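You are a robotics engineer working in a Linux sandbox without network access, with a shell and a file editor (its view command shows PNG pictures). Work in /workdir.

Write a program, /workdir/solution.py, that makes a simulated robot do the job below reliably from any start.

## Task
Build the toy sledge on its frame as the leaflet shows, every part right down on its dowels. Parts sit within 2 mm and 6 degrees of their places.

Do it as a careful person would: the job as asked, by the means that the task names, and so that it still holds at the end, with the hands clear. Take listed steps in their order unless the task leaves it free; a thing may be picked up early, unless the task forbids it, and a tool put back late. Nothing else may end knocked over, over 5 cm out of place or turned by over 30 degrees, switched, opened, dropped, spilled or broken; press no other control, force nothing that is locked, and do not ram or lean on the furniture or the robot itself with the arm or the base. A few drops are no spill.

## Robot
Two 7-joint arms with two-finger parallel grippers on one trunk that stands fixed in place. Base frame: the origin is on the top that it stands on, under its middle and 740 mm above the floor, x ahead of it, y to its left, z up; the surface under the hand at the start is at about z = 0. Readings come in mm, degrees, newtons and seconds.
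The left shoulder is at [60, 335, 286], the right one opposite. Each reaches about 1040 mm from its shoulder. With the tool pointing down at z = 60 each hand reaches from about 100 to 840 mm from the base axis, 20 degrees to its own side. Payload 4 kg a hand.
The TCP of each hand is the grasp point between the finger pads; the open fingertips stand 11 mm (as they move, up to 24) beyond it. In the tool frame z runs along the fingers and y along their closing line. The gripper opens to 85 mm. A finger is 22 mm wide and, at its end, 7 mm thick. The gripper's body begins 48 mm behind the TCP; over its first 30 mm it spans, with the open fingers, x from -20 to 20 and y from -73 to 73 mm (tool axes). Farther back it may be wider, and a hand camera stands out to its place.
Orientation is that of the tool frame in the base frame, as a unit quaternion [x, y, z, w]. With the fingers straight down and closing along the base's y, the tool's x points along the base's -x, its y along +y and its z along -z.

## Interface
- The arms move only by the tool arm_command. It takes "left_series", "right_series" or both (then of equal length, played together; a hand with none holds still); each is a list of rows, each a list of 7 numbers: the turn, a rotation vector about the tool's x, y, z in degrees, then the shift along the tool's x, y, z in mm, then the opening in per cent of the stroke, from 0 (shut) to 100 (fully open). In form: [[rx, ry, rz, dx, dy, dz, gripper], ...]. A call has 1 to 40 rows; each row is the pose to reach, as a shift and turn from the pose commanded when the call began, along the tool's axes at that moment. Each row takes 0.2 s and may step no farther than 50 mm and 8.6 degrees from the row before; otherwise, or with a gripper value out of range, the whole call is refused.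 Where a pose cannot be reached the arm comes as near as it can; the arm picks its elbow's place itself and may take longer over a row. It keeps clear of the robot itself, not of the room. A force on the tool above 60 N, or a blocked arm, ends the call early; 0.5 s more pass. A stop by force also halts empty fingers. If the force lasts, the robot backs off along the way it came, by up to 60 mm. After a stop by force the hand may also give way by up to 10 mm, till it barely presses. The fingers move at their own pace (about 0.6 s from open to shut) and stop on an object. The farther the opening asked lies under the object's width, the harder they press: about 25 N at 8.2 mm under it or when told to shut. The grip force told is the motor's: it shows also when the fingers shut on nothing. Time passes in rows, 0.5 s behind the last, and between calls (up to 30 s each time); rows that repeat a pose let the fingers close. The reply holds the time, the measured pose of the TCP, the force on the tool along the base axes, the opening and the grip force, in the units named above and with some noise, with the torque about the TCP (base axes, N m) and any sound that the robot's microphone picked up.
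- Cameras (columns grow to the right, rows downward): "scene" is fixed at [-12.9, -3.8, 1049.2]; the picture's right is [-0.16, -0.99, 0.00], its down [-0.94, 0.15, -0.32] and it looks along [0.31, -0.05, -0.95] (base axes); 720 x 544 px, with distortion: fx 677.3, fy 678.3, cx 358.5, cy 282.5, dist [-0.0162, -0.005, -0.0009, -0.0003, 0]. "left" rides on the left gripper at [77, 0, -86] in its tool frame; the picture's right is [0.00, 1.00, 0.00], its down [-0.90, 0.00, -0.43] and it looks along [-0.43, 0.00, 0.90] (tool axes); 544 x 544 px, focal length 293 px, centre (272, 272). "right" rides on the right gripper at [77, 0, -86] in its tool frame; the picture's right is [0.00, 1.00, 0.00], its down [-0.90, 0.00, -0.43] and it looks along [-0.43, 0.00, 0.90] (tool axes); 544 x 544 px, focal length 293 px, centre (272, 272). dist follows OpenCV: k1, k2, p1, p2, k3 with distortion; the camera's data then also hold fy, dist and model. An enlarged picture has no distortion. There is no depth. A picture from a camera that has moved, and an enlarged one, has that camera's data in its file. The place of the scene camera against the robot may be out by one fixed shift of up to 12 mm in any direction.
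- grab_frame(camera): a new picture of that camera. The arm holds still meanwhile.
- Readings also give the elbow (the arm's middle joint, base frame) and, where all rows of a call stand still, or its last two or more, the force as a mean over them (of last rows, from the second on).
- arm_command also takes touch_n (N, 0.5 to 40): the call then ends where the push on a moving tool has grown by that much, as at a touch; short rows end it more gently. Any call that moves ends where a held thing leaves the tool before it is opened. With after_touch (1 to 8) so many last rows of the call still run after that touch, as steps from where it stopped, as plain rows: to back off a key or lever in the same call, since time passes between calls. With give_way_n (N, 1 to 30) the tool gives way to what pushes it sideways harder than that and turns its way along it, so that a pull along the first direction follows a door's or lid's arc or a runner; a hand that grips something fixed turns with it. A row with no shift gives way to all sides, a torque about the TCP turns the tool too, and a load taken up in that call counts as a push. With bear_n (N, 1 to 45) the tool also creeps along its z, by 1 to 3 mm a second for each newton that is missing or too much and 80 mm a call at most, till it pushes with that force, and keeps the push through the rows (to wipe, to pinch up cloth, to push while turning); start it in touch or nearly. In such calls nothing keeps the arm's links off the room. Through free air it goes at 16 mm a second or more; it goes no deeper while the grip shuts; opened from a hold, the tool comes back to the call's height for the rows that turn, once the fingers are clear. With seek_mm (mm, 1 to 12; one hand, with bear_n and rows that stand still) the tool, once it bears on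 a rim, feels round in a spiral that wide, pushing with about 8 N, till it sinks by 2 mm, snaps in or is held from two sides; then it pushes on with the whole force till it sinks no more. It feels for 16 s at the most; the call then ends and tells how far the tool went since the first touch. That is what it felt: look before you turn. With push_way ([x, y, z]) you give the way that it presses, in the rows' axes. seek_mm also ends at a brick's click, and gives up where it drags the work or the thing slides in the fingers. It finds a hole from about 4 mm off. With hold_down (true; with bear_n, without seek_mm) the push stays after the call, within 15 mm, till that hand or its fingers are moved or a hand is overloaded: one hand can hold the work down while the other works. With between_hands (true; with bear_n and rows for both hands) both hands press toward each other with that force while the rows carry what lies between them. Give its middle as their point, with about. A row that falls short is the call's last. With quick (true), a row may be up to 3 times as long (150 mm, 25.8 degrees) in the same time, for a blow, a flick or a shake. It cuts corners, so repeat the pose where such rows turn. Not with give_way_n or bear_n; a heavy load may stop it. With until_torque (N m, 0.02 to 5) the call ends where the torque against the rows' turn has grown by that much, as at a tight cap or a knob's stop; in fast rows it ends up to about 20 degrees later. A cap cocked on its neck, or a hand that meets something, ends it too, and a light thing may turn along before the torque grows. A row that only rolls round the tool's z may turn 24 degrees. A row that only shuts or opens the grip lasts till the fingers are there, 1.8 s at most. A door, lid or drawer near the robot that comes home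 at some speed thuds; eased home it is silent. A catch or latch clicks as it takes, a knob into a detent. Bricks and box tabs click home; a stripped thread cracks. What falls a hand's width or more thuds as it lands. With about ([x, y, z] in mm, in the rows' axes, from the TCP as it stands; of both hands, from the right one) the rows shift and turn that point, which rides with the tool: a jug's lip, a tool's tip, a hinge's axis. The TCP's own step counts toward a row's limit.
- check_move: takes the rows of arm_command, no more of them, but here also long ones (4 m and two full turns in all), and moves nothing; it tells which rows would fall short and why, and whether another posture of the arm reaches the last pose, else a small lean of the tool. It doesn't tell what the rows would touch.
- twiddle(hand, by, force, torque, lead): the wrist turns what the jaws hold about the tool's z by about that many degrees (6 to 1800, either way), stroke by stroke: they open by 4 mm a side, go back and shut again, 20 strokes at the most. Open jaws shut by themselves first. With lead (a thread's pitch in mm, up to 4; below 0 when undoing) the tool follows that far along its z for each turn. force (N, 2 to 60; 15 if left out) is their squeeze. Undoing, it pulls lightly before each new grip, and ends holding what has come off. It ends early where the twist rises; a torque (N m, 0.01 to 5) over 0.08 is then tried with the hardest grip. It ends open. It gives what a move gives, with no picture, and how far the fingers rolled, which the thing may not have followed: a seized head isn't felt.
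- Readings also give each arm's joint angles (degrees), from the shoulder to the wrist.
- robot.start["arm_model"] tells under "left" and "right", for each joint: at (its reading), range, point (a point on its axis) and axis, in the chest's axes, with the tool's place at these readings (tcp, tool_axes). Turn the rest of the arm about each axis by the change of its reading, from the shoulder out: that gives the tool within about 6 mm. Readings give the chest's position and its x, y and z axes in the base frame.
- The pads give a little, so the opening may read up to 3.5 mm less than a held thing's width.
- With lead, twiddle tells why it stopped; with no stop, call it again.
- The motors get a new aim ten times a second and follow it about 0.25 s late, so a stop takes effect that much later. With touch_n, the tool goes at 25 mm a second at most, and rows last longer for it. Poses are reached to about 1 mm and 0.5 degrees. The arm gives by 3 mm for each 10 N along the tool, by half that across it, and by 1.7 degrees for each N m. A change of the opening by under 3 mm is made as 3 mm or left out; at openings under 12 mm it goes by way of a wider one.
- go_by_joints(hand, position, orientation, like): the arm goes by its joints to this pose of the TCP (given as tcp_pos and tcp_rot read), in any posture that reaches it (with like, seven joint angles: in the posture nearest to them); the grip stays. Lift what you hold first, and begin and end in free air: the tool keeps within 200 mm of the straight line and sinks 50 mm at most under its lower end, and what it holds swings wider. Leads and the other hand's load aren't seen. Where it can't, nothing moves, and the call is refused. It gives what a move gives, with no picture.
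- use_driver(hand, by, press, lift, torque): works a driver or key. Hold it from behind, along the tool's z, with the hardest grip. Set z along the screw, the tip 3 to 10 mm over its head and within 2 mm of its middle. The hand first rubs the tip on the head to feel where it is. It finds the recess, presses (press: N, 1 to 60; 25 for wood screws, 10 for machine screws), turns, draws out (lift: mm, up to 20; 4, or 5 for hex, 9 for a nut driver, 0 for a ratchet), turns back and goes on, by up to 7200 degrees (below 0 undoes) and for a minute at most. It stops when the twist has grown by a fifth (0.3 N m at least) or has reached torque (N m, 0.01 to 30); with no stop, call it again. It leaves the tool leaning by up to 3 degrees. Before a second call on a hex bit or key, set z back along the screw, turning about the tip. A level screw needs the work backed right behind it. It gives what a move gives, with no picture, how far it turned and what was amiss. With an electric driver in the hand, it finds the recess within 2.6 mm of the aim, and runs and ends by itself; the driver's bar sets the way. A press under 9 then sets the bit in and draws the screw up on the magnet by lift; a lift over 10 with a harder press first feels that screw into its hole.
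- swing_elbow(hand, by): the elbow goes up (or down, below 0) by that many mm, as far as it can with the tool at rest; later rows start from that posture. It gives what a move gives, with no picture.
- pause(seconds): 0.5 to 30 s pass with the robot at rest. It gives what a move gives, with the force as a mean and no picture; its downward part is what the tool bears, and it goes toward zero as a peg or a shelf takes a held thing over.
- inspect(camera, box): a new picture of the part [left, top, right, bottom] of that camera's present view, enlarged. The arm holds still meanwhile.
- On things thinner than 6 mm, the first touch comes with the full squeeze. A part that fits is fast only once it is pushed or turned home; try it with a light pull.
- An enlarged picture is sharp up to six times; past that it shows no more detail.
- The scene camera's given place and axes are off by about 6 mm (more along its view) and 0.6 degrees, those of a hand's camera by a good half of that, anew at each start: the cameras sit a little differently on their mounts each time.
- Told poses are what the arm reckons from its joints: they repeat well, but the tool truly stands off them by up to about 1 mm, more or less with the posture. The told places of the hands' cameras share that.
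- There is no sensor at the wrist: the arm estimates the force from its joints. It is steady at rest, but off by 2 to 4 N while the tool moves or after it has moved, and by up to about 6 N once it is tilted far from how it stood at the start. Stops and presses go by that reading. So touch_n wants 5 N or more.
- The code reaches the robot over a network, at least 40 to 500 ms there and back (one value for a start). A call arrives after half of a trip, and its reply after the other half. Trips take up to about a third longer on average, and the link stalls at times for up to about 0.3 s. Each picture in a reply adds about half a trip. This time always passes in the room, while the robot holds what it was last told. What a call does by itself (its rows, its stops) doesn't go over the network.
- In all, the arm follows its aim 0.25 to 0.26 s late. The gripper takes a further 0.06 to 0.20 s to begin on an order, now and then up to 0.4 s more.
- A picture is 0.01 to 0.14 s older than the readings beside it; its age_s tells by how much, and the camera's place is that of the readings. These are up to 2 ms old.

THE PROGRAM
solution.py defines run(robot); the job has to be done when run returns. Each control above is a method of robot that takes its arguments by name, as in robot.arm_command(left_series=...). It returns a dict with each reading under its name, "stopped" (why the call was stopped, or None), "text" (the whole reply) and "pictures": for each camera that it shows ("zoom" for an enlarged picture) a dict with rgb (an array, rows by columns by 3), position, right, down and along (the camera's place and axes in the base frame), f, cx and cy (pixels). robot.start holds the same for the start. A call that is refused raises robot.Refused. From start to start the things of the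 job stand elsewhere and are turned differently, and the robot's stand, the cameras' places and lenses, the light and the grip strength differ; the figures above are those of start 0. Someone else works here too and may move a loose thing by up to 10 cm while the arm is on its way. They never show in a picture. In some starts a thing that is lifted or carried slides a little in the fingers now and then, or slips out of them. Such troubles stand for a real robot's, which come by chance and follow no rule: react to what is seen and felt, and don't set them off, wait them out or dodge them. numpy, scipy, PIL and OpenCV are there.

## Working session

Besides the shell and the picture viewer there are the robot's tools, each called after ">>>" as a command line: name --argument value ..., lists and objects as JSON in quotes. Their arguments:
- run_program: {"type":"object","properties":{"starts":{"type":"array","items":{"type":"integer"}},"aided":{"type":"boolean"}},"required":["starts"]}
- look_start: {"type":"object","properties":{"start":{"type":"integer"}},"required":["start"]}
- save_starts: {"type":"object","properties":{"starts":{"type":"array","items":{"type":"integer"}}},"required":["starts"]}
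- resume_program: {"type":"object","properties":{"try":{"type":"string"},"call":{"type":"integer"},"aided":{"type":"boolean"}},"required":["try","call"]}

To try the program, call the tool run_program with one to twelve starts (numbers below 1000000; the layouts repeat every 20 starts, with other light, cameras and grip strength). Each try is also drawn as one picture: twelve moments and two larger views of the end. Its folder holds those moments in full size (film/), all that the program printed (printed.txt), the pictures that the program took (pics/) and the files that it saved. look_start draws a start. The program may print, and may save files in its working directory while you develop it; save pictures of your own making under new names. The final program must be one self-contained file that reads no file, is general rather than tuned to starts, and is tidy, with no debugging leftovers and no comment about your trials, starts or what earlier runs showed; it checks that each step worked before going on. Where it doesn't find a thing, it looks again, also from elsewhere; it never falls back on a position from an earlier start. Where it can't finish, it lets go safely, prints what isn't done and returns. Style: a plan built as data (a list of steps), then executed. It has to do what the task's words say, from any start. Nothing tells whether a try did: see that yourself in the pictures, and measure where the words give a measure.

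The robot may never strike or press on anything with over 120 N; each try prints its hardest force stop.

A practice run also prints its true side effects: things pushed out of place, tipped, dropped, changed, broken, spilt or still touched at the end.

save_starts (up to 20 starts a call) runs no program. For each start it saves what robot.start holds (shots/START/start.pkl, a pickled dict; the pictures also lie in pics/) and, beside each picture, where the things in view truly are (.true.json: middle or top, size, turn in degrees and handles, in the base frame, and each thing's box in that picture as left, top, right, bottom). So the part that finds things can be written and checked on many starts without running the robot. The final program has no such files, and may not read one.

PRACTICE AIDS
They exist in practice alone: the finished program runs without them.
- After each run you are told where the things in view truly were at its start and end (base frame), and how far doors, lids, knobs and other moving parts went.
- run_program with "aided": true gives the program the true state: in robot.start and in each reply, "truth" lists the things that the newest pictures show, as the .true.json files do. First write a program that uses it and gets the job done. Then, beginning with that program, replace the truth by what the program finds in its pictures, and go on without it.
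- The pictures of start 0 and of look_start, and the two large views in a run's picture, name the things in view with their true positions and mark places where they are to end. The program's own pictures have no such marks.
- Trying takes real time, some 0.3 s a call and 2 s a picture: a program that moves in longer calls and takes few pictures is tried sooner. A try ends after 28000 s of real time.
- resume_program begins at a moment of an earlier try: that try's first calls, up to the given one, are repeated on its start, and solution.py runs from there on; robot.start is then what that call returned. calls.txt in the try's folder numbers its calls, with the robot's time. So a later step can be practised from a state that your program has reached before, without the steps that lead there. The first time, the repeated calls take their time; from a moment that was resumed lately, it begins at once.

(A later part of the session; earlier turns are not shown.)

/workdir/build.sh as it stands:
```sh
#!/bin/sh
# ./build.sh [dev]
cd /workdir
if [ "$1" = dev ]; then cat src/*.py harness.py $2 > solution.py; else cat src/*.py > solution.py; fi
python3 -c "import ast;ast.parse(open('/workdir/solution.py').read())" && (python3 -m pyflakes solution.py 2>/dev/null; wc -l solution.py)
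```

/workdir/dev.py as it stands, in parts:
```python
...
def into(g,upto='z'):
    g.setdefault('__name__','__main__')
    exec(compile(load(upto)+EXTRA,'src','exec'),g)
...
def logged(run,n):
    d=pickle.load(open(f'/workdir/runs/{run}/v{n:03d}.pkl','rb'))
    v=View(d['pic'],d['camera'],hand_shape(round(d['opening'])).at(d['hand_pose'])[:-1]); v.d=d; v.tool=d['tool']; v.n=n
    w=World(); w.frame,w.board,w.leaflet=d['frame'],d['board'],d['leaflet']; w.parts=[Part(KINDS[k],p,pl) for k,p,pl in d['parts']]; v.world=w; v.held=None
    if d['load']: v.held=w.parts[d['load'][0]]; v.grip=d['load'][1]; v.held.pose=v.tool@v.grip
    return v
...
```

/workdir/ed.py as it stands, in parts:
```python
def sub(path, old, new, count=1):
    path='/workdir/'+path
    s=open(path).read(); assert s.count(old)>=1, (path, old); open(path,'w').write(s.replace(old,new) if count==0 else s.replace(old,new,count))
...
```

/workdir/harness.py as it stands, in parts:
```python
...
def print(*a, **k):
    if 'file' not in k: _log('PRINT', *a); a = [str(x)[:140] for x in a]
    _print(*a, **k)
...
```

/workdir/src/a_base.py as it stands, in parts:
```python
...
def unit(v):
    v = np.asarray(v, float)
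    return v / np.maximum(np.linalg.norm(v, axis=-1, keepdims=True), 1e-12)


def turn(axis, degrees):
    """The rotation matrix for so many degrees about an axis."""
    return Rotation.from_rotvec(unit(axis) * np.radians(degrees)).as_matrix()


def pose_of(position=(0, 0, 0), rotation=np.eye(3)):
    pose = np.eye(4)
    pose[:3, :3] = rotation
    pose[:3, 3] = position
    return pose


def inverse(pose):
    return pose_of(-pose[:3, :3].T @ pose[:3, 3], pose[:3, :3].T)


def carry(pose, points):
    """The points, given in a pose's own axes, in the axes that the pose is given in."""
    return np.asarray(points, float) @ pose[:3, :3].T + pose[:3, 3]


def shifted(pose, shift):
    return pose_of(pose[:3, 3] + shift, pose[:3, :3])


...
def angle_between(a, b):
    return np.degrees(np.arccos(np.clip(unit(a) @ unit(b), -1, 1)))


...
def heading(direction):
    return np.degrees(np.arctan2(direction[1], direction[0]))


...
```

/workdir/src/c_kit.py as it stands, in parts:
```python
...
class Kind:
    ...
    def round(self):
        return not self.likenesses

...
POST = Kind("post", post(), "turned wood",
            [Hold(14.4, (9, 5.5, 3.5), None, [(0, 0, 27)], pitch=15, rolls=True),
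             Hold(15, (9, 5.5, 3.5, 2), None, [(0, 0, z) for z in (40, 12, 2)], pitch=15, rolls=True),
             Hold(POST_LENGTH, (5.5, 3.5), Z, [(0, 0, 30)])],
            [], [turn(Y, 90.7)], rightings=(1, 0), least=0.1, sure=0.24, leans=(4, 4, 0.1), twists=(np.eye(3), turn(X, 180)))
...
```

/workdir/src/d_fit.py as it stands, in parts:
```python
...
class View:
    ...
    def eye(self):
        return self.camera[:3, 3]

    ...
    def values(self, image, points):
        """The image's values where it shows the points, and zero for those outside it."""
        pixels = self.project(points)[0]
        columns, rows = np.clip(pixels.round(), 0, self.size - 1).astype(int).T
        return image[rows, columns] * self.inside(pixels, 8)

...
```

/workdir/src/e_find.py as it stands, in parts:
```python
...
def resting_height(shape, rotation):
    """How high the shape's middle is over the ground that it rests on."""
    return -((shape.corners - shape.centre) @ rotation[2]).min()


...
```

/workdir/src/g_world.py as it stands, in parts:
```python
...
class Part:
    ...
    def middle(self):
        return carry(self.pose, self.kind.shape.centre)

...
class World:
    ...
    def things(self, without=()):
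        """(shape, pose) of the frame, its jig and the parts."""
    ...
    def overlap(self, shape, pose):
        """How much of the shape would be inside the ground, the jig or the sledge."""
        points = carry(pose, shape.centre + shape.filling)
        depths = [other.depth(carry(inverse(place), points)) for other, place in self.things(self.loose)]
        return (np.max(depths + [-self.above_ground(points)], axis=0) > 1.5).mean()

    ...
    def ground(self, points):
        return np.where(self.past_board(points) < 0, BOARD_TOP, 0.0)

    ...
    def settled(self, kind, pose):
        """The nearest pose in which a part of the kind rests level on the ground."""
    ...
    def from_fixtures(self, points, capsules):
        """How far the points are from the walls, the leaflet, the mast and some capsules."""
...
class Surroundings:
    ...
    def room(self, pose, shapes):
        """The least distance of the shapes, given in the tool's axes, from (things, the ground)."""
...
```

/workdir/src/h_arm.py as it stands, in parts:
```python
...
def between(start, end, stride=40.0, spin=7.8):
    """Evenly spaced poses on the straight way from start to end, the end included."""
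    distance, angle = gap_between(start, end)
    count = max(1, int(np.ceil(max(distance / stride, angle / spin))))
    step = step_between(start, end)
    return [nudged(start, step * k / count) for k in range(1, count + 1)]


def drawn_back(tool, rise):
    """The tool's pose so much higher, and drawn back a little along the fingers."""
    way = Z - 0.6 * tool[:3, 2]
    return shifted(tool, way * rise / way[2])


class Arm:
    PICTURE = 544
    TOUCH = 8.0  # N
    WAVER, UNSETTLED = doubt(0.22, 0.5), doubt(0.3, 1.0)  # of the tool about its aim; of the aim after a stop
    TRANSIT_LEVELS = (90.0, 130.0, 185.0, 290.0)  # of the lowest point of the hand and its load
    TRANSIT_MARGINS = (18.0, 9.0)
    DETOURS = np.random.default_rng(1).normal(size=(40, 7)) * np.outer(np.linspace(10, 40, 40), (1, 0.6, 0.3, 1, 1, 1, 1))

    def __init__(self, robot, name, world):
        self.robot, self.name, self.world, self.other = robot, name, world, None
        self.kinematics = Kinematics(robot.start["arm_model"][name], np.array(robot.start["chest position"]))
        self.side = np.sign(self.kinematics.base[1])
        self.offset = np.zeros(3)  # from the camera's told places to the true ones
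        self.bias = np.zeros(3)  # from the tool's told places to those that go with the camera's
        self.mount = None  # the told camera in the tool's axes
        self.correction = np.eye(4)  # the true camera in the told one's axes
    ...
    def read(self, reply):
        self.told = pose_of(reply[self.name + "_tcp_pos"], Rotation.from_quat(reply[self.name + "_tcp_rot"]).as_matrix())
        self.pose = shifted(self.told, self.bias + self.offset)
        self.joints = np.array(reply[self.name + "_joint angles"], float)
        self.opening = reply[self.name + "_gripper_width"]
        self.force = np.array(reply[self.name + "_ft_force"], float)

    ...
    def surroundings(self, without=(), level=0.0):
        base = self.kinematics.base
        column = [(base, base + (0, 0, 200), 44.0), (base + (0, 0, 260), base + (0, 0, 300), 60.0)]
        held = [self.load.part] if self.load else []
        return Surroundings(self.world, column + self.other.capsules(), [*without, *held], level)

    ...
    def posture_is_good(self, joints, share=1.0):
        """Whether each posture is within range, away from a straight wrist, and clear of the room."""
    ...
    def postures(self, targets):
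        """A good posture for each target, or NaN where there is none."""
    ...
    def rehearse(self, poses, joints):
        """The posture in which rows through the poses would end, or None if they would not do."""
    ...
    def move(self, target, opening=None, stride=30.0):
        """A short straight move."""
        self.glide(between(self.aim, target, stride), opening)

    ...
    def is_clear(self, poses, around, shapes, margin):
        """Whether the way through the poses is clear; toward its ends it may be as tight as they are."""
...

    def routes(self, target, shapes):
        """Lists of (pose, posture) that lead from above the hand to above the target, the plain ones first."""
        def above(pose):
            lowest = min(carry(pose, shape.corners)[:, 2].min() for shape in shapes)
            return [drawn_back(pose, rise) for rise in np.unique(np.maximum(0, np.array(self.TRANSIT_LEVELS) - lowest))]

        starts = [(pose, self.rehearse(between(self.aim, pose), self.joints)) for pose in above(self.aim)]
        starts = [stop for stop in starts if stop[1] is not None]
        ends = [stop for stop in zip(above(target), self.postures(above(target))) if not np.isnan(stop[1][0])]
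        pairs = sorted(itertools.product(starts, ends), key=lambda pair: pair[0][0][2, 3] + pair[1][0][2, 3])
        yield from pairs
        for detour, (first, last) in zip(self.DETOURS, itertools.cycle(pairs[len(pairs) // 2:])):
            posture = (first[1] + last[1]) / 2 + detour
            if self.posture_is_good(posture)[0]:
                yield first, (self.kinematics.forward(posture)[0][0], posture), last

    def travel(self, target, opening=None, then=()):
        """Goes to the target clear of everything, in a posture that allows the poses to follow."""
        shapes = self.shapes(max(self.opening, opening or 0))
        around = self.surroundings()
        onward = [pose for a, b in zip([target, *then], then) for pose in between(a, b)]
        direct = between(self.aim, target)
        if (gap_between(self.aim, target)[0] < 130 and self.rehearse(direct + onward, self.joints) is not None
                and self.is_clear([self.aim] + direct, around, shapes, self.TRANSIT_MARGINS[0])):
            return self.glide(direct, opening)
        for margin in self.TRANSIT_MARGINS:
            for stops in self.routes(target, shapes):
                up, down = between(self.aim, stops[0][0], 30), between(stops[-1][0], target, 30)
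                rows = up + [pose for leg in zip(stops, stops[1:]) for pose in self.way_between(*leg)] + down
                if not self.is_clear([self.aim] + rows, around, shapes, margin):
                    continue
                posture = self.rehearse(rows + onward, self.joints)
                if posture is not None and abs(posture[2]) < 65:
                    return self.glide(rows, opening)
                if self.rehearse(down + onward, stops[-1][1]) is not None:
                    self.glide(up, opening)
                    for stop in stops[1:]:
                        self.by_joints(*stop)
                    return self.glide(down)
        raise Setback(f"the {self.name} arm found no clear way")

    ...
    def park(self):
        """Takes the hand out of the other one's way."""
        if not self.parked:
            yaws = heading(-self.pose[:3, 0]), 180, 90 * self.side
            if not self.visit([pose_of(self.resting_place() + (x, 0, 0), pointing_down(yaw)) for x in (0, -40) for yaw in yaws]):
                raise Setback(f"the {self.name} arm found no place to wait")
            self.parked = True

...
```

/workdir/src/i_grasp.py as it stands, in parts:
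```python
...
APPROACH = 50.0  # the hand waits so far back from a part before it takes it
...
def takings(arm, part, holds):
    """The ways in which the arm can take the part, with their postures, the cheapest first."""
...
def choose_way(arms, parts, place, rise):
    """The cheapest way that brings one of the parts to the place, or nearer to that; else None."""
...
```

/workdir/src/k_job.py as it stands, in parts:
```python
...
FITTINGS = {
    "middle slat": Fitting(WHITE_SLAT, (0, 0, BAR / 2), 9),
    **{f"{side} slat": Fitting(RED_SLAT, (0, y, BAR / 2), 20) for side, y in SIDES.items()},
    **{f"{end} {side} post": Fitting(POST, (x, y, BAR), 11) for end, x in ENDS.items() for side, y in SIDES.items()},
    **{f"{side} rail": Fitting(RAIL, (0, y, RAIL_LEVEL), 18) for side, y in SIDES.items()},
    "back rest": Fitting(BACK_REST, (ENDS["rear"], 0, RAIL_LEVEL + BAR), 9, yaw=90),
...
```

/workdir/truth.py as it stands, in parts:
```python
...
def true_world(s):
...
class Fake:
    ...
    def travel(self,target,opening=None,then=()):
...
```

```bash
cd /workdir; cat truth.py; cat > t29.py <<'EOF'
import dev,sys; dev.into(globals()); exec(open('truth.py').read())
w0,st=true_world(16); v=logged('014_start16',30); w=v.world; r=Fake(st); arms=[Arm(r,n,w) for n in('left','right')]; arms[0].other,arms[1].other=arms[1],arms[0]
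L,R=arms; L.park(); R.park()
part=min(w.loose,key=lambda p:np.linalg.norm(p.middle-(144,214,13)))
pl=pose_of((0,-36,4.5))
for arm in arms:
    t=time.time(); n=0
    for way,post in itertools.islice(takings(arm,part,part.kind.holds),5): print(arm.name,'%.1f'%way.cost,way.grasp[:3,3],way.grasp[:3,2],post.round()); n+=1
    print(arm.name,n,time.time()-t)
t=time.time(); way=choose_way(arms,[part],pl,26); print(time.time()-t,way.arm.name,way.cost,way.final,way.grasp[:3,3])
arm=way.arm
t=time.time(); arm.travel(way.ready,way.opening,[way.grasp]); print('travel',time.time()-t, arm.joints.round()); arm.move(way.grasp,way.hold.width); arm.load=way; arm.move(shifted(way.grasp,12*Z))
T=way.goal@inverse(way.grip); target=shifted(T,38*Z)
shapes=arm.shapes(); around=arm.surroundings()
lowest=min(carry(arm.aim,s.corners)[:,2].min() for s in shapes)
for rise in np.array(arm.TRANSIT_LEVELS)-lowest:
  for p in (drawn_back(arm.aim,rise),shifted(arm.aim,rise*Z)):
    rows=between(arm.aim,p,30)
    print(round(rise),p[:3,3],'rehearse',arm.rehearse(between(arm.aim,p),arm.joints),'room',np.round([min(around.room(q,shapes)) for q in [arm.aim]+rows],1), arm.is_clear([arm.aim]+rows,around,shapes,9))
print(arm.posture_is_good(arm.joints),arm.posture_is_good(arm.joints,0.4))
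t=time.time()
try: arm.travel(target,then=[T]); print('ok')
except Setback as e: print(e)
print(time.time()-t)
EOF
python3 t29.py
```

```text
"""dev helper: true worlds for the 20 layouts"""
import json,pickle
def truth_of(s):
    T={}
    for c in('left','right','scene'):
        for t in json.load(open(f'/workdir/shots/{s%20}/pics/000_{c}.true.json'))['things']: T[t['name'],tuple(t.get('centre',()))]=t
    return list(T.values())
TIPS={2:186,6:-109,7:178,10:188}
def true_world(s):
    tr=truth_of(s); w=World(); T={t['name']:t for t in tr}
    b=T['sledge kit board']['centre']; w.board=pose_of([b[0],b[1],9],turn(Z,-90)); w.frame=w.board@FRAME_ON_BOARD
    l=T['sledge leaflet']; w.leaflet=pose_of([l['centre'][0]-96,l['centre'][1],0],turn(Z,l['yaw']+90))
    st=pickle.load(open(f'/workdir/shots/{s%20}/start.pkl','rb')); p=st['pictures']['scene']; v=View(p,told(p))
    slats=[t for t in tr if t['name']=='deck slat']
    white=max(slats,key=lambda t: max(v.values(v.shades[...,2],np.array([t['centre']])+np.outer(np.arange(-12,13,3),turn(Z,t['yaw'])@Y)).max(),0))
    K={'deck slat':RED_SLAT,'side rail':RAIL,'back rest':BACK_REST,'turned post':POST,'glitter knob':KNOB}
    for t in tr:
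        if t['name'] not in K: continue
        k=WHITE_SLAT if t is white else K[t['name']]; c=np.array(t['centre'],float); R=turn(Z,t['yaw'])
        if k is POST and t['tilt']>45: R=turn(Z,TIPS[s%20])@turn(Y,90.7); c[2]=7.3
        elif t['tilt']>3:
            opts=[R@turn(ax,sg*t['tilt']) for ax in (X,Y) for sg in(1,-1)]
            R=max(opts,key=lambda r: w.above_ground(carry(pose_of(c-r@k.shape.centre,r),k.shape.cloud)).min())
        elif k is not POST or 1: c[2]=(9 if c[2]-k.shape.centre[2]+k.shape.corners[:,2].min()>4.5 else 0)+resting_height(k.shape,R)
        w.parts.append(Part(k,pose_of(c-R@k.shape.centre,R)))
    return w,st
class Fake:
    class Refused(Exception): pass
    def __init__(self,st):
        self.start=st; self.state={k:v for k,v in st.items() if k.startswith(('left_','right_'))}; self.rows=0; self.gbj=0
        self.kin={n:Kinematics(st['arm_model'][n],np.array(st['chest position'])) for n in('left','right')}
    def put(self,n,pose,j):
        self.state.update({n+'_tcp_pos':pose[:3,3].copy(),n+'_tcp_rot':Rotation.from_matrix(pose[:3,:3]).as_quat(),n+'_joint angles':j})
    def arm_command(self,**kw):
        for n in('left','right'):
            if n+'_series' in kw:
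                P=pose_of(self.state[n+'_tcp_pos'],Rotation.from_quat(self.state[n+'_tcp_rot']).as_matrix()); j=np.array([self.state[n+'_joint angles']],float)
                for r in kw[n+'_series']:
                    T=P@pose_of(r[3:6],Rotation.from_rotvec(r[:3],degrees=True).as_matrix()); j,ok=self.kin[n].follow(T[None],j); self.rows+=1
                self.put(n,T,j[0]); self.state[n+'_gripper_width']=r[6]*.85
        return dict(self.state,stopped=None)
    def go_by_joints(self,hand,position,orientation,like):
        self.gbj+=1; self.put(hand,pose_of(position,Rotation.from_quat(orientation).as_matrix()),np.array(like)); return dict(self.state,stopped=None)
def debug_travel():
    orig=Arm.travel
    def travel(self,target,opening=None,then=()):
        try: return orig(self,target,opening,then)
        except Setback:
            shapes = self.shapes(max(self.opening, opening or 0)); around = self.surroundings()
            onward = [pose for a, b in zip([target, *then], then) for pose in between(a, b)]
            print('  travel fail',self.name,self.aim[:3,3],'->',target[:3,3],self.joints)
            for level in self.TRANSIT_LEVELS:
                leave, arrive = self.raised(self.aim, level, shapes), self.raised(target, level, shapes)
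                up, down = between(self.aim, leave, 30), between(arrive, target, 30)
                first, last = self.rehearse(up, self.joints), self.postures([arrive])[0]
                if first is None or np.isnan(last[0]): print('   ',level,'ik',first,last); continue
                across = self.way_between(first, last, leave, arrive)
                print('   ',level,len(up),len(across),len(down),np.array([min(around.room(p,shapes)) for p in [self.aim]+up+across+down]).round().astype(int),self.is_clear([self.aim] + up + across + down, around, shapes),self.rehearse(across + down + onward, first) is not None,self.rehearse(down + onward, last) is not None)
            raise
    Arm.travel=travel
left 6.5 [137.07 205.77  32.32] [ 0.25  0.54 -0.8 ] [ 89.  43.   0. 136.  24.  38. 142.]
left 7.2 [137.88 200.69  32.24] [ 0.25  0.54 -0.8 ] [ 89.  43.   0. 135.  24.  39. 143.]
left 7.3 [137.47 203.78  32.09] [ 0.19  0.68 -0.71] [ 86.  48.   0. 128.  18.  49. 150.]
left 7.6 [141.22 204.66  32.46] [ 0.09  0.52 -0.85] [ 79.  40.   0. 136.  19.  36. -20.]
left 8.9 [141.61 202.87  31.94] [ 0.05  0.66 -0.75] [ 79.  46.   0. 128.  14.  47. -15.]
left 5 2.689340114593506
right 3.6 [136.28 209.48  32.85] [ 0.32  0.31 -0.9 ] [ 93.  44.   0. 107.  63.  22. 130.]
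right 4.1 [138.71 193.26  33.01] [ 0.32  0.31 -0.9 ] [ 93.  43.   0. 110.  68.  21. -55.]
right 4.3 [137.07 205.77  32.32] [ 0.25  0.54 -0.8 ] [  90.   44.    0.  122.  145.   25. -128.]
right 4.6 [136.09 206.35  34.49] [ 0.32  0.31 -0.9 ] [ 93.  44.   0. 108.  64.  22. 130.]
right 5.9 [140.57 207.69  33.37] [ 0.15  0.28 -0.95] [ 85.  43.   0. 106.  28.  16. -11.]
right 5 2.6328513622283936
24.28449535369873 right 13.21795308099302 True [139.08 213.17  36.55]
travel 0.4649631977081299 [ 100.   44.   18.   87.   -2.   48. -167.]
76 [133.41 212.3  125.04] rehearse [  99.31   41.12   18.55   84.32   -1.18   53.41 -166.  ] room [8.1 7.  5.9 4.8] True
76 [139.08 213.17 125.04] rehearse [  98.63   41.23   18.46   84.08   -1.18   53.42 -165.42] room [8.1 8.5 8.9 9.3] True
116 [130.45 211.85 165.04] rehearse [  99.84   38.16   19.     81.61   -0.58   59.04 -165.95] room [8.1 6.8 5.6 4.4 3.2] True
116 [139.08 213.17 165.04] rehearse [  98.81   38.33   18.89   81.24   -0.61   59.03 -165.05] room [8.1 8.6 9.  9.4 9.9] True
171 [126.38 211.22 220.04] rehearse [ 100.38   34.83   19.48   76.67    0.11   67.21 -165.77] room [8.1 6.9 5.6 4.5 3.3 2.2 1.2] False
171 [139.08 213.17 220.04] rehearse [  98.87   35.12   19.35   76.14    0.02   67.19 -164.42] room [ 8.1  8.5  9.   9.4  9.8 10.3 10.7] True
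276 [118.6  210.03 325.04] rehearse [ 100.58   31.37   20.07   62.85    0.74   84.33 -164.85] room [ 8.1  6.9  5.7  4.6  3.5  2.4  1.4  0.4 -0.5 -1.3 -2.6] False
276 [139.08 213.17 325.04] rehearse [  98.17   31.9    19.95   61.94    0.52   84.29 -162.66] room [ 8.1  8.5  8.9  9.4  9.8 10.2 10.6 11.  11.5 11.9 11.7] True
[False] [ True]
the right arm found no clear way
9.883063793182373
```

```bash
cd /workdir; cat ed.py; cat > /tmp/e6.py <<'EOF'
import sys; sys.path.insert(0,'/workdir')
from ed import *
sub('h_arm','''    def routes(self, target, shapes):
        """Lists of (pose, posture) that lead from above the hand to above the target, the plain ones first."""
        def above(pose):
            lowest = min(carry(pose, shape.corners)[:, 2].min() for shape in shapes)
            return [drawn_back(pose, rise) for rise in np.unique(np.maximum(0, np.array(self.TRANSIT_LEVELS) - lowest))]

        starts = [(pose, self.rehearse(between(self.aim, pose), self.joints)) for pose in above(self.aim)]
        starts = [stop for stop in starts if stop[1] is not None]
        ends = [stop for stop in zip(above(target), self.postures(above(target))) if not np.isnan(stop[1][0])]
''','''    def places_above(self, pose, around, shapes):
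        """For each transit level, a pose over the given one: drawn back along the fingers if there is room for that."""
        def roominess(place):
            return np.mean([min(20.0, *around.room(step, shapes)) for step in between(pose, place)])

        lowest = min(carry(pose, shape.corners)[:, 2].min() for shape in shapes)
        inward = unit((self.OPEN_SPACE - pose[:3, 3]) * (1, 1, 0))
        return [max(drawn_back(pose, rise), shifted(pose, rise * Z), shifted(pose, rise * (Z + 0.5 * inward)), key=lambda place: roominess(place) // 2)
                for rise in np.unique(np.maximum(0, np.array(self.TRANSIT_LEVELS) - lowest))]

    def routes(self, target, around, shapes):
        """Lists of (pose, posture) that lead from above the hand to above the target, the plain ones first."""
        starts = [(pose, self.rehearse(between(self.aim, pose), self.joints)) for pose in self.places_above(self.aim, around, shapes)]
        starts = [stop for stop in starts if stop[1] is not None]
        ends = self.places_above(target, around, shapes)
        ends = [stop for stop in zip(ends, self.postures(ends)) if not np.isnan(stop[1][0])]
''')
sub('h_arm','''        for margin in self.TRANSIT_MARGINS:
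            for stops in self.routes(target, shapes):''','''        for margin in self.TRANSIT_MARGINS:
            for stops in self.routes(target, around, shapes):''')
sub('h_arm','''    TRANSIT_MARGINS = (18.0, 9.0)
''','''    TRANSIT_MARGINS = (18.0, 9.0)
    OPEN_SPACE = np.array([330.0, 0.0, 0.0])  # between the robot and the leaflet
''')
EOF
python3 /tmp/e6.py; sed -i 's/^for arm in arms:/for arm in []:/' t29.py; python3 t29.py | tail -3
```

```text
def sub(path, old, new, count=1):
    path='/workdir/'+path
    s=open(path).read(); assert s.count(old)>=1, (path, old); open(path,'w').write(s.replace(old,new) if count==0 else s.replace(old,new,count))
def between(path, start, end, new):
    path='/workdir/'+path
    s=open(path).read(); i=s.index(start); j=s.index(end,i) if end else len(s); open(path,'w').write(s[:i]+new+s[j:])
[False] [ True]
the right arm found no clear way
9.735198020935059Traceback (most recent call last):
  File "/tmp/e6.py", line 3, in <module>
    sub('h_arm','''    def routes(self, target, shapes):
    ~~~^^^^^^^^^^^^^^^^^^^^^^^^^^^^^^^^^^^^^^^^^^^^^^^^^
            """Lists of (pose, posture) that lead from above the hand to above the target, the plain ones first."""
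            ^^^^^^^^^^^^^^^^^^^^^^^^^^^^^^^^^^^^^^^^^^^^^^^^^^^^^^^^^^^^^^^^^^^^^^^^^^^^^^^^^^^^^^^^^^^^^^^^^^^^^^^
    ...<22 lines>...
            ends = [stop for stop in zip(ends, self.postures(ends)) if not np.isnan(stop[1][0])]
            ^^^^^^^^^^^^^^^^^^^^^^^^^^^^^^^^^^^^^^^^^^^^^^^^^^^^^^^^^^^^^^^^^^^^^^^^^^^^^^^^^^^^
    ''')
    ^^^^
  File "/workdir/ed.py", line 3, in sub
    s=open(path).read(); assert s.count(old)>=1, (path, old); open(path,'w').write(s.replace(old,new) if count==0 else s.replace(old,new,count))
      ~~~~^^^^^^
FileNotFoundError: [Errno 2] No such file or directory: '/workdir/h_arm'
```

```bash
cd /workdir; sed -i "s#sub('h_arm'#sub('src/h_arm.py'#" /tmp/e6.py; python3 /tmp/e6.py; python3 t29.py | tail -3
```

```text
[False] [ True]
ok
0.7119545936584473
```

```bash
cd /workdir; nproc; free -g | head -2; du -sh runs; grep -n "PRINT\|^.\{12\} way\|SETBACK\|pinpoint" runs/014_start11/dev.txt | cut -c1-200 | sed -n 1,22p
```

```text
2
               total        used        free      shared  buff/cache   available
Mem:               3           0           3           0           0           3
4.5G	runs
105: 106.1 c36   pinpoint True side rail [ 442.9 -290.7   13.5] tilt 0
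119: 116.8 c40   pinpoint True post [ 170.9 -395.1   30. ] tilt 0
133: 126.1 c44   pinpoint True post [ 126.4 -241.2   30. ] tilt 0
135: 126.1 c44   way white slat [290.  346.   13.5] left final cost 7.1 98/-29 > 89/-29 open 38 32 grip [ 6.5   0.   21.81]
149: 139.0 c49   pinpoint True white slat [292.5 345.4  13.5] tilt 0
150: 139.0 c49   way white slat [292.5 345.4  13.5] left final cost 6.9 97/-29 > 89/-30 open 38 32 grip [ 6.5   0.   21.81]
204: 164.6 c67   way red slat [344.  284.   13.5] left final cost 6.1 88/0 > 90/0 open 38 27 grip [ 0.    0.   24.31]
216: 182.9 c71   pinpoint True red slat [344.4 284.2  13.5] tilt 0
217: 182.9 c71   way red slat [344.4 284.2  13.5] left final cost 5.6 89/0 > 90/0 open 38 27 grip [ 0.    0.   24.31]
229: 193.3 c76  PRINT fit the left slat: the left arm did not get where it was sent (stopped in row 4 (left hand): the held thing left the tool; the commanded pose is now the measured one)
249: 205.4 c83   pinpoint True red slat [359.8 283.5  19. ] tilt 90
251: 205.4 c83   way red slat [228.  284.   13.5] right final cost 7.9 -91/0 > -89/0 open 38 27 grip [ 0.    0.   24.31]
262: 236.1 c86   pinpoint True red slat [227.9 284.4  13.5] tilt 0
263: 236.1 c86   way red slat [227.9 284.4  13.5] right final cost 7.1 -89/0 > -89/0 open 38 27 grip [ 0.    0.   24.31]
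317: 273.5 c104  way red slat [359.8 283.5  19. ] left relay cost 20.9 -90/0 > 149/-40 open 27.0 16.0 grip [ 0.    0.   24.49]
331: 303.9 c109  pinpoint True red slat [360.4 284.   19. ] tilt 90
332: 303.9 c109  way red slat [360.4 284.   19. ] left relay cost 19.5 -90/0 > -30/-40 open 27.0 16.0 grip [ 0.    0.   24.49]
370: 357.8 c123  pinpoint True red slat [317.6 301.   13.5] tilt 0
371: 357.8 c123  way red slat [317.6 301.   13.5] left final cost 7.6 149/0 > 90/0 open 38 27 grip [ 0.    0.   24.31]
383: 367.7 c127  pinpoint True red slat [317.2 301.1  13.5] tilt 0
384: 367.7 c127  way red slat [317.2 301.1  13.5] left final cost 7.6 149/0 > 90/0 open 38 27 grip [ 0.   -0.   24.31]
438: 397.8 c145  way post [ 222. -174.   39.] right final cost 2.7 14/14 > -44/14 open 32.4 26.4 grip [-6.99 -0.   41.55]
```

```bash
cd /workdir; cat > t30.py <<'EOF'
import dev,sys; dev.into(globals()); exec(open('truth.py').read())
# random placement stress test of the planner
F=list(FITTINGS.values())
def desc(T):
    lean=angle_between(T[:3,2],-Z); return '%d/%d'%(heading(-T[:3,0]) if lean<80 else heading(-T[:3,2]),lean*np.sign(T[2,0]))
def case(seed):
    rng=np.random.default_rng(seed); s=int(rng.integers(20)); w,st=true_world(s); n=int(rng.integers(12))
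    for f in F[:n]:
        p=min((p for p in w.loose if p.kind is f.kind),key=lambda p:rng.random()); p.place=f.place; p.pose=w.frame@f.place
    f=F[n]; kind=f.kind; c=[p for p in w.loose if p.kind is kind]
    if not c: return None
    part=c[rng.integers(len(c))]; mode=rng.choice(['moved','dropped']); m0=part.middle
    others=np.vstack([carry(pose,shape.cloud) for shape,pose in w.things([part])+[(w.COLUMNS,np.eye(4))]])
    for _ in range(200):
        if mode=='moved':
            a=rng.uniform(0,360); xy=m0+turn(Z,a)@X*rng.uniform(40,100); R=turn(Z,rng.uniform(-20,20))@part.pose[:3,:3]
        else:
            xy=m0+rng.random()**0.5*((w.frame@f.place)[:3,3]-m0)+rng.normal(size=3)*30
            lies=[np.eye(3)]+kind.other_lies*(3 if kind is POST else 1)+([turn(X,75),turn(X,147)] if kind.ball else []); R=turn(Z,rng.uniform(0,360))@lies[rng.integers(len(lies))]
        mid=xy*(1,1,0); mid[2]=w.ground(mid)+resting_height(kind.shape,R); pose=pose_of(mid-R@kind.shape.centre,R); pts=carry(pose,kind.shape.cloud)
        if cKDTree(others).query(pts)[0].min()>3 and w.overlap(kind.shape,pose)==0 and np.ptp(w.ground(pts))==0 and w.from_fixtures(pts,[]).min()>3 and min(np.linalg.norm(pts[:,:2]-(60,y),axis=1).min() for y in(330,-330))>52 and pts[:,0].min()>0: break
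    else: return None
    part.pose=pose
    return s,w,st,f,part,mode
if __name__=='__main__':
  for seed in eval(sys.argv[1]):
    c=case(seed)
    if not c: continue
    s,w,st,f,part,mode=c; kind=f.kind
    r=Fake(st); arms=[Arm(r,n,w) for n in('left','right')]; arms[0].other,arms[1].other=arms[1],arms[0]
    for a in arms: a.park()
    out=['%s %s %s loc%s tilt %d'%(mode,kind.name,part.middle[:2].round(),carry(inverse(w.frame),part.middle)[:2].round(),angle_between(part.pose[:3,2],Z))]; t00=time.time(); ok=False
    for tries in range(4):
        way=choose_way(arms,[part],f.place,f.rise)
        if not way: out.append('NONE'); break
        arm=way.arm; T=way.goal@inverse(way.grip); out.append('%s%s%.0f %s>%s'%('' if way.final else 'relay ',arm.name[0],way.cost,desc(way.grasp),desc(T)))
        try:
            arm.other.park()
            arm.travel(way.ready,way.opening,[way.grasp]); arm.move(way.grasp,way.hold.width); arm.load=way; arm.move(shifted(way.grasp,12*Z))
            arm.travel(shifted(T,(f.rise+12 if way.final else 20)*Z),then=[T]); arm.move(T,way.release); arm.load=None
            part.pose=way.goal if way.final or kind.ball else w.settled(kind,way.goal)
            arm.move(T@pose_of((0,0,-APPROACH)))
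            if way.final: part.place=f.place; arm.park(); ok=True; break
        except Setback as e: out.append('!'+str(e)[-22:]); break
    print('ok  ' if ok else 'FAIL',seed,'L%d'%s,' | '.join(out),'%.0fs'%(time.time()-t00),flush=True)
EOF
nohup python3 t30.py "range(300)" > tmp/t30.txt 2>&1 &
./build.sh dev drops.py
```

```text
2331 solution.py
```

>>> run_program --starts '[31,32,33,35,38,39]' --aided true

```text
start 31: the program ran to its end; ended at 1196 s after 443 calls; force stops 0; side effects: sledge knob1 is still touched; picture: runs/015_start31/film.png
truly, at the start (base frame, mm): deck slat middle [293.0, 347.0, 14.0], turned 97.0 degrees; deck slat middle [229.0, 286.0, 14.0], turned -90.0 degrees; deck slat middle [345.0, 286.0, 14.0], turned -90.0 degrees; turned post middle [224.0, -174.0, 39.0], turned -90.0 degrees; turned post middle [186.0, -217.0, 39.0], turned 180.0 degrees; turned post middle [127.0, -239.0, 30.0], turned 142.0 degrees; turned post middle [171.0, -393.0, 30.0], turned -159.0 degrees; side rail middle [306.0, -279.0, 14.0], turned -90.0 degrees; side rail middle [443.0, -289.0, 14.0], turned -178.0 degrees; back rest middle [470.0, 347.0, 30.0], turned 103.0 degrees; glitter knob middle [442.0, -376.0, 19.0], turned 129.0 degrees; glitter knob middle [318.0, -157.0, 19.0], turned -115.0 degrees; sledge frame middle [364.0, 14.0, 45.0], turned -90.0 degrees; sledge leaflet middle [611.0, 60.0, 133.0], turned -89.0 degrees; sledge kit board middle [314.0, 16.0, 9.0], turned -90.0 degrees; green t-shirt middle [333.0, 553.0, 32.0], its own corners (two of the hem, then the upper outer ends) [[329.0, 632.0, 1.0], [337.0, 560.0, 1.0], [235.0, 504.0, 1.0], [410.0, 608.0, 1.0]], the middle of its top edge [311.0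, 469.0, 5.0], 20% lying open
truly, at the end (base frame, mm): deck slat middle [357.0, 26.0, 65.0], turned 89.0 degrees; deck slat middle [322.0, 27.0, 62.0], turned -91.0 degrees; deck slat middle [393.0, 26.0, 69.0], turned -91.0 degrees; turned post middle [390.0, 82.0, 104.0], turned 53.0 degrees; turned post middle [319.0, 83.0, 96.0], turned 134.0 degrees; turned post middle [389.0, -30.0, 104.0], turned 37.0 degrees; turned post middle [317.0, -29.0, 96.0], turned 171.0 degrees; side rail middle [316.0, 27.0, 112.0], turned -91.0 degrees; side rail middle [387.0, 26.0, 120.0], turned -91.0 degrees; back rest middle [350.0, 83.0, 141.0], turned 0.0 degrees; glitter knob middle [394.0, -204.0, 19.0], turned -107.0 degrees; glitter knob middle [401.0, -30.0, 155.0], turned -103.0 degrees; sledge frame middle [359.0, 14.0, 49.0], turned -91.0 degrees; sledge kit board middle [314.0, 16.0, 9.0], turned -90.0 degrees; sledge leaflet middle [611.0, 60.0, 133.0], turned -89.0 degrees; green t-shirt middle [333.0, 553.0, 32.0], its own corners (two of the hem, then the upper outer ends) [[329.0, 632.0, 1.0], [337.0, 560.0, 1.0], [235.0, 504.0, 1.0], [410.0, 608.0, 1.0]], the middle of its top edge [311.0, 469.0, 5.0], 20% lying open
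fit the rear left post: DROP post d=0
fit the back rest: DROP back rest d=93
fit the left knob: DROP knob d=0
fit the left knob: the right arm found no clear way
fit the left knob: the right arm found no clear way
fit the left knob: the frame is not where it was
real time cap
sim 1196 s, real 2500 s, 132 pictures

start 32: the program ran to its end; ended at 1104 s after 371 calls; force stops 0; side effects: none; picture: runs/015_start32/film.png
truly, at the start (base frame, mm): deck slat middle [337.0, 236.0, 14.0], turned -90.0 degrees; deck slat middle [273.0, 256.0, 14.0], turned 83.0 degrees; deck slat middle [395.0, 236.0, 14.0], turned -90.0 degrees; turned post middle [208.0, -192.0, 39.0], turned -48.0 degrees; turned post middle [294.0, -369.0, 39.0], turned -4.0 degrees; turned post middle [201.0, -245.0, 39.0], turned 140.0 degrees; turned post middle [241.0, -310.0, 39.0], turned 20.0 degrees; side rail middle [318.0, -340.0, 14.0], turned 179.0 degrees; side rail middle [344.0, -255.0, 14.0], turned -30.0 degrees; back rest middle [483.0, 188.0, 30.0], turned -79.0 degrees; glitter knob middle [335.0, -399.0, 19.0], turned -32.0 degrees; glitter knob middle [526.0, -276.0, 19.0], turned -165.0 degrees; sledge frame middle [414.0, -36.0, 45.0], turned -90.0 degrees; sledge leaflet middle [661.0, 77.0, 133.0], turned -91.0 degrees; sledge kit board middle [364.0, -34.0, 9.0], turned -90.0 degrees
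truly, at the end (base frame, mm): deck slat middle [414.0, -24.0, 62.0], turned -90.0 degrees; deck slat middle [379.0, -24.0, 62.0], turned 90.0 degrees; deck slat middle [450.0, -24.0, 62.0], turned -90.0 degrees; turned post middle [450.0, 32.0, 96.0], turned 27.0 degrees; turned post middle [262.0, -112.0, 16.0], turned 143.0 degrees; turned post middle [378.0, 32.0, 96.0], turned 80.0 degrees; turned post middle [486.0, -86.0, 34.0], turned 33.0 degrees; side rail middle [318.0, -340.0, 14.0], turned 179.0 degrees; side rail middle [344.0, -255.0, 14.0], turned -30.0 degrees; back rest middle [483.0, 188.0, 30.0], turned -79.0 degrees; glitter knob middle [335.0, -399.0, 19.0], turned -32.0 degrees; glitter knob middle [526.0, -276.0, 19.0], turned -165.0 degrees; sledge frame middle [414.0, -36.0, 45.0], turned -90.0 degrees; sledge kit board middle [364.0, -34.0, 9.0], turned -90.0 degrees; red velvet cloth middle [348.0, -556.0, 20.0], its own corners [[416.0, -607.0, 2.0], [376.0, -515.0, 0.0], [349.0, -445.0, 0.0], [281.0, -546.0, 2.0]], 17% lying open; sledge leaflet middle [661.0, 77.0, 133.0], turned -91.0 degrees
fit the left slat: DROP red slat d=0
fit the rear left post: DROP post d=71
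fit the rear left post: the right arm found no clear way
fit the rear right post: DROP post d=0
fit the rear right post: the left arm found no clear way
fit the front left post: DROP post d=0
fit the front left post: no hand can take it as it lies
real time cap
sim 1104 s, real 2506 s, 115 pictures

start 33: the program ran to its end; ended at 678 s after 189 calls; force stops 0; side effects: none; picture: runs/015_start33/film.png
truly, at the start (base frame, mm): deck slat middle [287.0, 286.0, 14.0], turned -90.0 degrees; deck slat middle [229.0, 286.0, 14.0], turned -90.0 degrees; deck slat middle [345.0, 286.0, 14.0], turned -90.0 degrees; turned post middle [182.0, -147.0, 39.0], turned 35.0 degrees; turned post middle [254.0, -308.0, 39.0], turned -76.0 degrees; turned post middle [210.0, -227.0, 39.0], turned -37.0 degrees; turned post middle [212.0, -273.0, 39.0], turned 115.0 degrees; side rail middle [304.0, -254.0, 14.0], turned -90.0 degrees; side rail middle [359.0, -254.0, 14.0], turned -90.0 degrees; back rest middle [457.0, 241.0, 30.0], turned -134.0 degrees; glitter knob middle [474.0, -270.0, 19.0], turned -10.0 degrees; glitter knob middle [347.0, -375.0, 19.0], turned 84.0 degrees; sledge leaflet middle [613.0, -1.0, 133.0], turned -91.0 degrees; sledge frame middle [364.0, 14.0, 45.0], turned -90.0 degrees; sledge kit board middle [314.0, 16.0, 9.0], turned -90.0 degrees
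truly, at the end (base frame, mm): deck slat middle [369.0, 26.0, 67.0], turned -90.0 degrees; deck slat middle [229.0, 286.0, 14.0], turned -90.0 degrees; deck slat middle [345.0, 286.0, 14.0], turned -90.0 degrees; turned post middle [182.0, -147.0, 39.0], turned 35.0 degrees; turned post middle [254.0, -308.0, 39.0], turned -76.0 degrees; turned post middle [210.0, -227.0, 39.0], turned -37.0 degrees; turned post middle [212.0, -273.0, 39.0], turned 115.0 degrees; side rail middle [304.0, -254.0, 14.0], turned -90.0 degrees; side rail middle [359.0, -254.0, 14.0], turned -90.0 degrees; back rest middle [457.0, 241.0, 30.0], turned -134.0 degrees; glitter knob middle [474.0, -270.0, 19.0], turned -10.0 degrees; glitter knob middle [347.0, -375.0, 19.0], turned 84.0 degrees; green t-shirt middle [333.0, 553.0, 32.0], its own corners (two of the hem, then the upper outer ends) [[328.0, 632.0, 1.0], [337.0, 560.0, 1.0], [235.0, 504.0, 1.0], [410.0, 608.0, 1.0]], the middle of its top edge [311.0, 469.0, 5.0], 20% lying open; red velvet cloth middle [298.0, -506.0, 20.0], its own corners [[366.0, -557.0, 2.0], [326.0, -465.0, 0.0], [299.0, -395.0, 0.0], [231.0, -496.0, 2.0]], 17% lying open
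fit the middle slat: DROP white slat d=0
fit the middle slat: no hand can take it as it lies
fit the middle slat: it is no longer where it was
fit the middle slat: no hand can take it as it lies
fit the middle slat: it is no longer where it was
fit the middle slat: no hand can take it as it lies
Not done: fit the middle slat; fit the left slat; fit the right slat; fit the rear left post; fit the rear right post; fit the front left po
sim 678 s, real 1327 s, 73 pictures

start 35: the program ran to its end; ended at 1050 s after 415 calls; force stops 0; side effects: none; picture: runs/015_start35/film.png
truly, at the start (base frame, mm): deck slat middle [287.0, 286.0, 14.0], turned -90.0 degrees; deck slat middle [218.0, 204.0, 14.0], turned -93.0 degrees; deck slat middle [362.0, 318.0, 14.0], turned -84.0 degrees; turned post middle [218.0, -137.0, 39.0], turned 81.0 degrees; turned post middle [178.0, -216.0, 39.0], turned 110.0 degrees; turned post middle [169.0, -268.0, 39.0], turned 123.0 degrees; turned post middle [114.0, -196.0, 30.0], turned -155.0 degrees; side rail middle [320.0, -152.0, 14.0], turned 177.0 degrees; side rail middle [361.0, -266.0, 14.0], turned -102.0 degrees; back rest middle [460.0, 365.0, 30.0], turned -169.0 degrees; glitter knob middle [274.0, -277.0, 19.0], turned 97.0 degrees; glitter knob middle [465.0, -252.0, 19.0], turned 57.0 degrees; sledge frame middle [364.0, 14.0, 45.0], turned -90.0 degrees; sledge leaflet middle [607.0, -51.0, 133.0], turned -88.0 degrees; sledge kit board middle [314.0, 16.0, 9.0], turned -90.0 degrees; green t-shirt middle [333.0, 553.0, 32.0], its own corners (two of the hem, then the upper outer ends) [[329.0, 632.0, 1.0], [337.0, 560.0, 1.0], [235.0, 504.0, 1.0], [410.0, 608.0, 1.0]], the middle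 of its top edge [311.0, 469.0, 5.0], 20% lying open
truly, at the end (base frame, mm): deck slat middle [364.0, 27.0, 62.0], turned -91.0 degrees; deck slat middle [328.0, 27.0, 62.0], turned -90.0 degrees; deck slat middle [400.0, 26.0, 62.0], turned -90.0 degrees; turned post middle [401.0, 82.0, 96.0], turned 21.0 degrees; turned post middle [400.0, -29.0, 96.0], turned 34.0 degrees; turned post middle [328.0, 83.0, 96.0], turned 113.0 degrees; turned post middle [328.0, -29.0, 96.0], turned -118.0 degrees; side rail middle [400.0, 27.0, 113.0], turned 90.0 degrees; side rail middle [328.0, 27.0, 113.0], turned -90.0 degrees; back rest middle [368.0, 167.0, 15.0], turned 179.0 degrees; glitter knob middle [274.0, -277.0, 19.0], turned 97.0 degrees; glitter knob middle [465.0, -252.0, 19.0], turned 57.0 degrees; green t-shirt middle [333.0, 553.0, 32.0], its own corners (two of the hem, then the upper outer ends) [[329.0, 632.0, 1.0], [337.0, 560.0, 1.0], [235.0, 504.0, 1.0], [410.0, 608.0, 1.0]], the middle of its top edge [311.0, 469.0, 5.0], 20% lying open; red velvet cloth middle [298.0, -506.0, 20.0], its own corners [[365.0, -557.0, 2.0], [326.0, -465.0, 0.0], [299.0, -395.0, 0.0], [231.0, -496.0, 2.0]], 17% lying open
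fit the middle slat: DROP white slat d=66
fit the front right post: DROP post d=103
fit the left rail: DROP side rail d=100
fit the back rest: DROP back rest d=5
fit the back rest: no hand can take it as it lies
fit the back rest: no hand can take it as it lies
fit the back rest: no hand can take it as it lies
Not done: fit the back rest; fit the left knob; fit the right knob; take the hands clear
sim 1050 s, real 2465 s, 124 pictures

start 38: the program ran to its end; ended at 872 s after 256 calls; force stops 0; side effects: none; picture: runs/015_start38/film.png
truly, at the start (base frame, mm): deck slat middle [337.0, 236.0, 14.0], turned -90.0 degrees; deck slat middle [274.0, 274.0, 14.0], turned 89.0 degrees; deck slat middle [395.0, 236.0, 14.0], turned -90.0 degrees; turned post middle [281.0, -183.0, 39.0], turned -139.0 degrees; turned post middle [241.0, -291.0, 39.0], turned -89.0 degrees; turned post middle [242.0, -343.0, 39.0], turned -96.0 degrees; turned post middle [155.0, -259.0, 30.0], turned 160.0 degrees; side rail middle [504.0, -376.0, 14.0], turned -171.0 degrees; side rail middle [353.0, -359.0, 14.0], turned 117.0 degrees; back rest middle [466.0, 258.0, 30.0], turned -130.0 degrees; glitter knob middle [521.0, -306.0, 19.0], turned 60.0 degrees; glitter knob middle [335.0, -168.0, 19.0], turned 88.0 degrees; sledge frame middle [414.0, -36.0, 45.0], turned -90.0 degrees; sledge leaflet middle [657.0, -19.0, 133.0], turned -92.0 degrees; sledge kit board middle [364.0, -34.0, 9.0], turned -90.0 degrees; green t-shirt middle [383.0, 503.0, 32.0], its own corners (two of the hem, then the upper outer ends) [[378.0, 582.0, 1.0], [387.0, 510.0, 1.0], [285.0, 454.0, 1.0], [460.0, 558.0, 1.0]], the middle of its top edge [361.0, 419.0,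 5.0], 20% lying open
truly, at the end (base frame, mm): deck slat middle [415.0, -23.0, 62.0], turned -90.0 degrees; deck slat middle [379.0, -23.0, 62.0], turned 90.0 degrees; deck slat middle [451.0, -23.0, 62.0], turned -90.0 degrees; turned post middle [366.0, -26.0, 16.0], turned 166.0 degrees; side rail middle [504.0, -376.0, 14.0], turned -171.0 degrees; side rail middle [393.0, -298.0, 14.0], turned 118.0 degrees; back rest middle [466.0, 258.0, 30.0], turned -130.0 degrees; glitter knob middle [521.0, -306.0, 19.0], turned 60.0 degrees; glitter knob middle [335.0, -168.0, 19.0], turned 88.0 degrees; green t-shirt middle [383.0, 503.0, 32.0], its own corners (two of the hem, then the upper outer ends) [[378.0, 582.0, 1.0], [387.0, 510.0, 1.0], [285.0, 454.0, 1.0], [460.0, 558.0, 1.0]], the middle of its top edge [361.0, 419.0, 5.0], 20% lying open; red velvet cloth middle [348.0, -556.0, 20.0], its own corners [[416.0, -607.0, 2.0], [376.0, -515.0, 0.0], [349.0, -445.0, 0.0], [281.0, -546.0, 2.0]], 17% lying open
fit the rear left post: DROP post d=75
fit the rear right post: DROP post d=5
fit the front right post: no hand can take it as it lies
fit the front right post: no hand can take it as it lies
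fit the front right post: no hand can take it as it lies
fit the front right post: no hand can take it as it lies
Not done: fit the front right post; fit the left rail; fit the right rail; fit the back rest; fit the left knob; fit the right knob; take th
sim 872 s, real 2297 s, 75 pictures

start 39: the program ran to its end; ended at 864 s after 377 calls; force stops 0; side effects: none; picture: runs/015_start39/film.png
truly, at the start (base frame, mm): deck slat middle [337.0, 436.0, 14.0], turned -90.0 degrees; deck slat middle [285.0, 471.0, 14.0], turned 77.0 degrees; deck slat middle [385.0, 511.0, 14.0], turned -81.0 degrees; turned post middle [283.0, 7.0, 39.0], turned 48.0 degrees; turned post middle [218.0, -204.0, 39.0], turned -104.0 degrees; turned post middle [228.0, -109.0, 39.0], turned -30.0 degrees; turned post middle [138.0, -252.0, 30.0], turned 141.0 degrees; side rail middle [324.0, -43.0, 14.0], turned 96.0 degrees; side rail middle [492.0, -201.0, 14.0], turned 15.0 degrees; back rest middle [463.0, 501.0, 30.0], turned 124.0 degrees; glitter knob middle [525.0, -82.0, 19.0], turned 82.0 degrees; glitter knob middle [528.0, -130.0, 19.0], turned 161.0 degrees; sledge frame middle [414.0, 164.0, 45.0], turned -90.0 degrees; sledge kit board middle [364.0, 166.0, 9.0], turned -90.0 degrees; sledge leaflet middle [644.0, 161.0, 133.0], turned -90.0 degrees; green t-shirt middle [383.0, 703.0, 32.0], its own corners (two of the hem, then the upper outer ends) [[378.0, 782.0, 1.0], [387.0, 710.0, 1.0], [285.0, 654.0, 1.0], [460.0, 758.0, 1.0]], the middle of its top edge [361.0, 619.0, 5.0], 20% lying open
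truly, at the end (base frame, mm): deck slat middle [414.0, 176.0, 62.0], turned -90.0 degrees; deck slat middle [378.0, 176.0, 62.0], turned -90.0 degrees; deck slat middle [450.0, 176.0, 62.0], turned -90.0 degrees; turned post middle [450.0, 232.0, 96.0], turned 35.0 degrees; turned post middle [451.0, 121.0, 96.0], turned -164.0 degrees; turned post middle [378.0, 232.0, 96.0], turned -105.0 degrees; turned post middle [379.0, 120.0, 96.0], turned -113.0 degrees; side rail middle [379.0, 176.0, 113.0], turned 90.0 degrees; side rail middle [450.0, 177.0, 113.0], turned 90.0 degrees; back rest middle [422.0, 320.0, 15.0], turned 179.0 degrees; glitter knob middle [525.0, -82.0, 19.0], turned 82.0 degrees; glitter knob middle [528.0, -130.0, 19.0], turned 161.0 degrees; red velvet cloth middle [348.0, -356.0, 20.0], its own corners [[415.0, -407.0, 2.0], [376.0, -315.0, 0.0], [349.0, -245.0, 0.0], [281.0, -346.0, 2.0]], 17% lying open; green t-shirt middle [383.0, 703.0, 32.0], its own corners (two of the hem, then the upper outer ends) [[378.0, 782.0, 1.0], [387.0, 710.0, 1.0], [285.0, 654.0, 1.0], [460.0, 758.0, 1.0]], the middle of its top edge [361.0, 619.0, 5.0], 20% lying open; sledge frame middle [414.0, 164.0, 45.0], turned -90.0 degrees; sledge kit board middle [364.0, 166.0, 9.0], turned -90.0 degrees
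fit the middle slat: DROP white slat d=0
fit the rear left post: DROP post d=0
fit the left rail: the fingers did not close on it
fit the right rail: DROP side rail d=0
fit the back rest: DROP back rest d=51
fit the back rest: no hand can take it as it lies
fit the back rest: no hand can take it as it lies
fit the back rest: no hand can take it as it lies
Not done: fit the back rest; fit the left knob; fit the right knob; take the hands clear
sim 864 s, real 1783 s, 106 pictures
```

```bash
cd /workdir; grep -c "^ok" tmp/t30.txt; grep -v "^ok" tmp/t30.txt | cut -c1-200; pgrep -f t30.py
```

```text
63
FAIL 3 L16 dropped red slat [238. 140.] loc[-113. -126.] tilt 89 | NONE 0s
FAIL 5 L13 dropped back rest [413. 219.] loc[-192.   49.] tilt 98 | relay l32 -159/16>-99/16 | relay l31 -99/16>-99/16 | relay l31 -99/16>-99/16 | relay l31 -99/16>-99/16 34s
FAIL 11 L2 dropped red slat [458. 301.] loc[-274.   44.] tilt 89 | relay l21 -133/0>136/40 | relay l21 136/0>136/-40 | relay l21 136/0>136/40 | relay l21 136/0>136/40 85s
FAIL 27 L0 dropped side rail [ 361. -277.] loc[254. -53.] tilt 89 | relay l25 -165/0>134/40 | relay l23 134/0>134/40 | relay l23 134/0>134/40 | relay l23 134/0>134/40 499s
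FAIL 34 L1 moved white slat [564. 378.] loc[-301.  150.] tilt 0 | l1 -78/0>-89/0 | !arm found no clear way 26s
FAIL 35 L2 dropped post [339. -20.] loc[ 47. -75.] tilt 90 | r12 -179/-14>164/75 | !arm found no clear way 40s
FAIL 42 L1 dropped back rest [389. 259.] loc[-182.  -25.] tilt 98 | relay l35 -118/0>91/7 | relay l33 91/0>91/-7 | relay l33 91/0>91/-7 | relay l33 91/0>91/-7 30s
FAIL 45 L18 dropped post [349. -89.] loc[ 66. -65.] tilt 90 | relay l35 -136/14>-106/14 | !arm found no clear way 76s
FAIL 53 L15 dropped white slat [339. 175.] loc[-148.  -25.] tilt 89 | NONE 0s
FAIL 55 L19 dropped back rest [453. 328.] loc[-151.   39.] tilt 98 | relay l36 -169/-16>-139/-16 | relay r35 -141/0>-81/7 | relay r31 -83/16>-83/16 | relay r30 -83/16>-83/16 55s
FAIL 57 L1 dropped side rail [ 344. -178.] loc[255. -70.] tilt 89 | relay r23 157/0>-142/-40 | relay r23 -142/0>-142/-40 | relay r22 -142/0>-142/-40 | relay r22 -142/0>-142/40 563s
FAIL 59 L15 moved side rail [ 322. -105.] loc[132. -42.] tilt 0 | r10 170/14>90/14 | !arm found no clear way 19s
FAIL 65 L3 dropped white slat [250. 165.] loc[-138. -114.] tilt 89 | NONE 0s
FAIL 68 L9 dropped post [ 441. -178.] loc[155.  27.] tilt 90 | l17 -130/-14>-165/75 | !arm found no clear way 30s
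FAIL 69 L1 dropped post [339. -63.] loc[140. -75.] tilt 90 | r12 10/-29>135/60 | !found no place to wait 109s
FAIL 75 L13 dropped red slat [349. 192.] loc[-165.  -15.] tilt 89 | relay l21 169/0>139/40 | relay l24 139/-14>159/-42 | relay l24 169/-14>159/-42 | relay l24 169/-14>159/-42 113s
FAIL 78 L14 dropped post [ 277. -184.] loc[111. -87.] tilt 90 | l17 16/-14>150/75 | !found no place to wait 29s
6655
```

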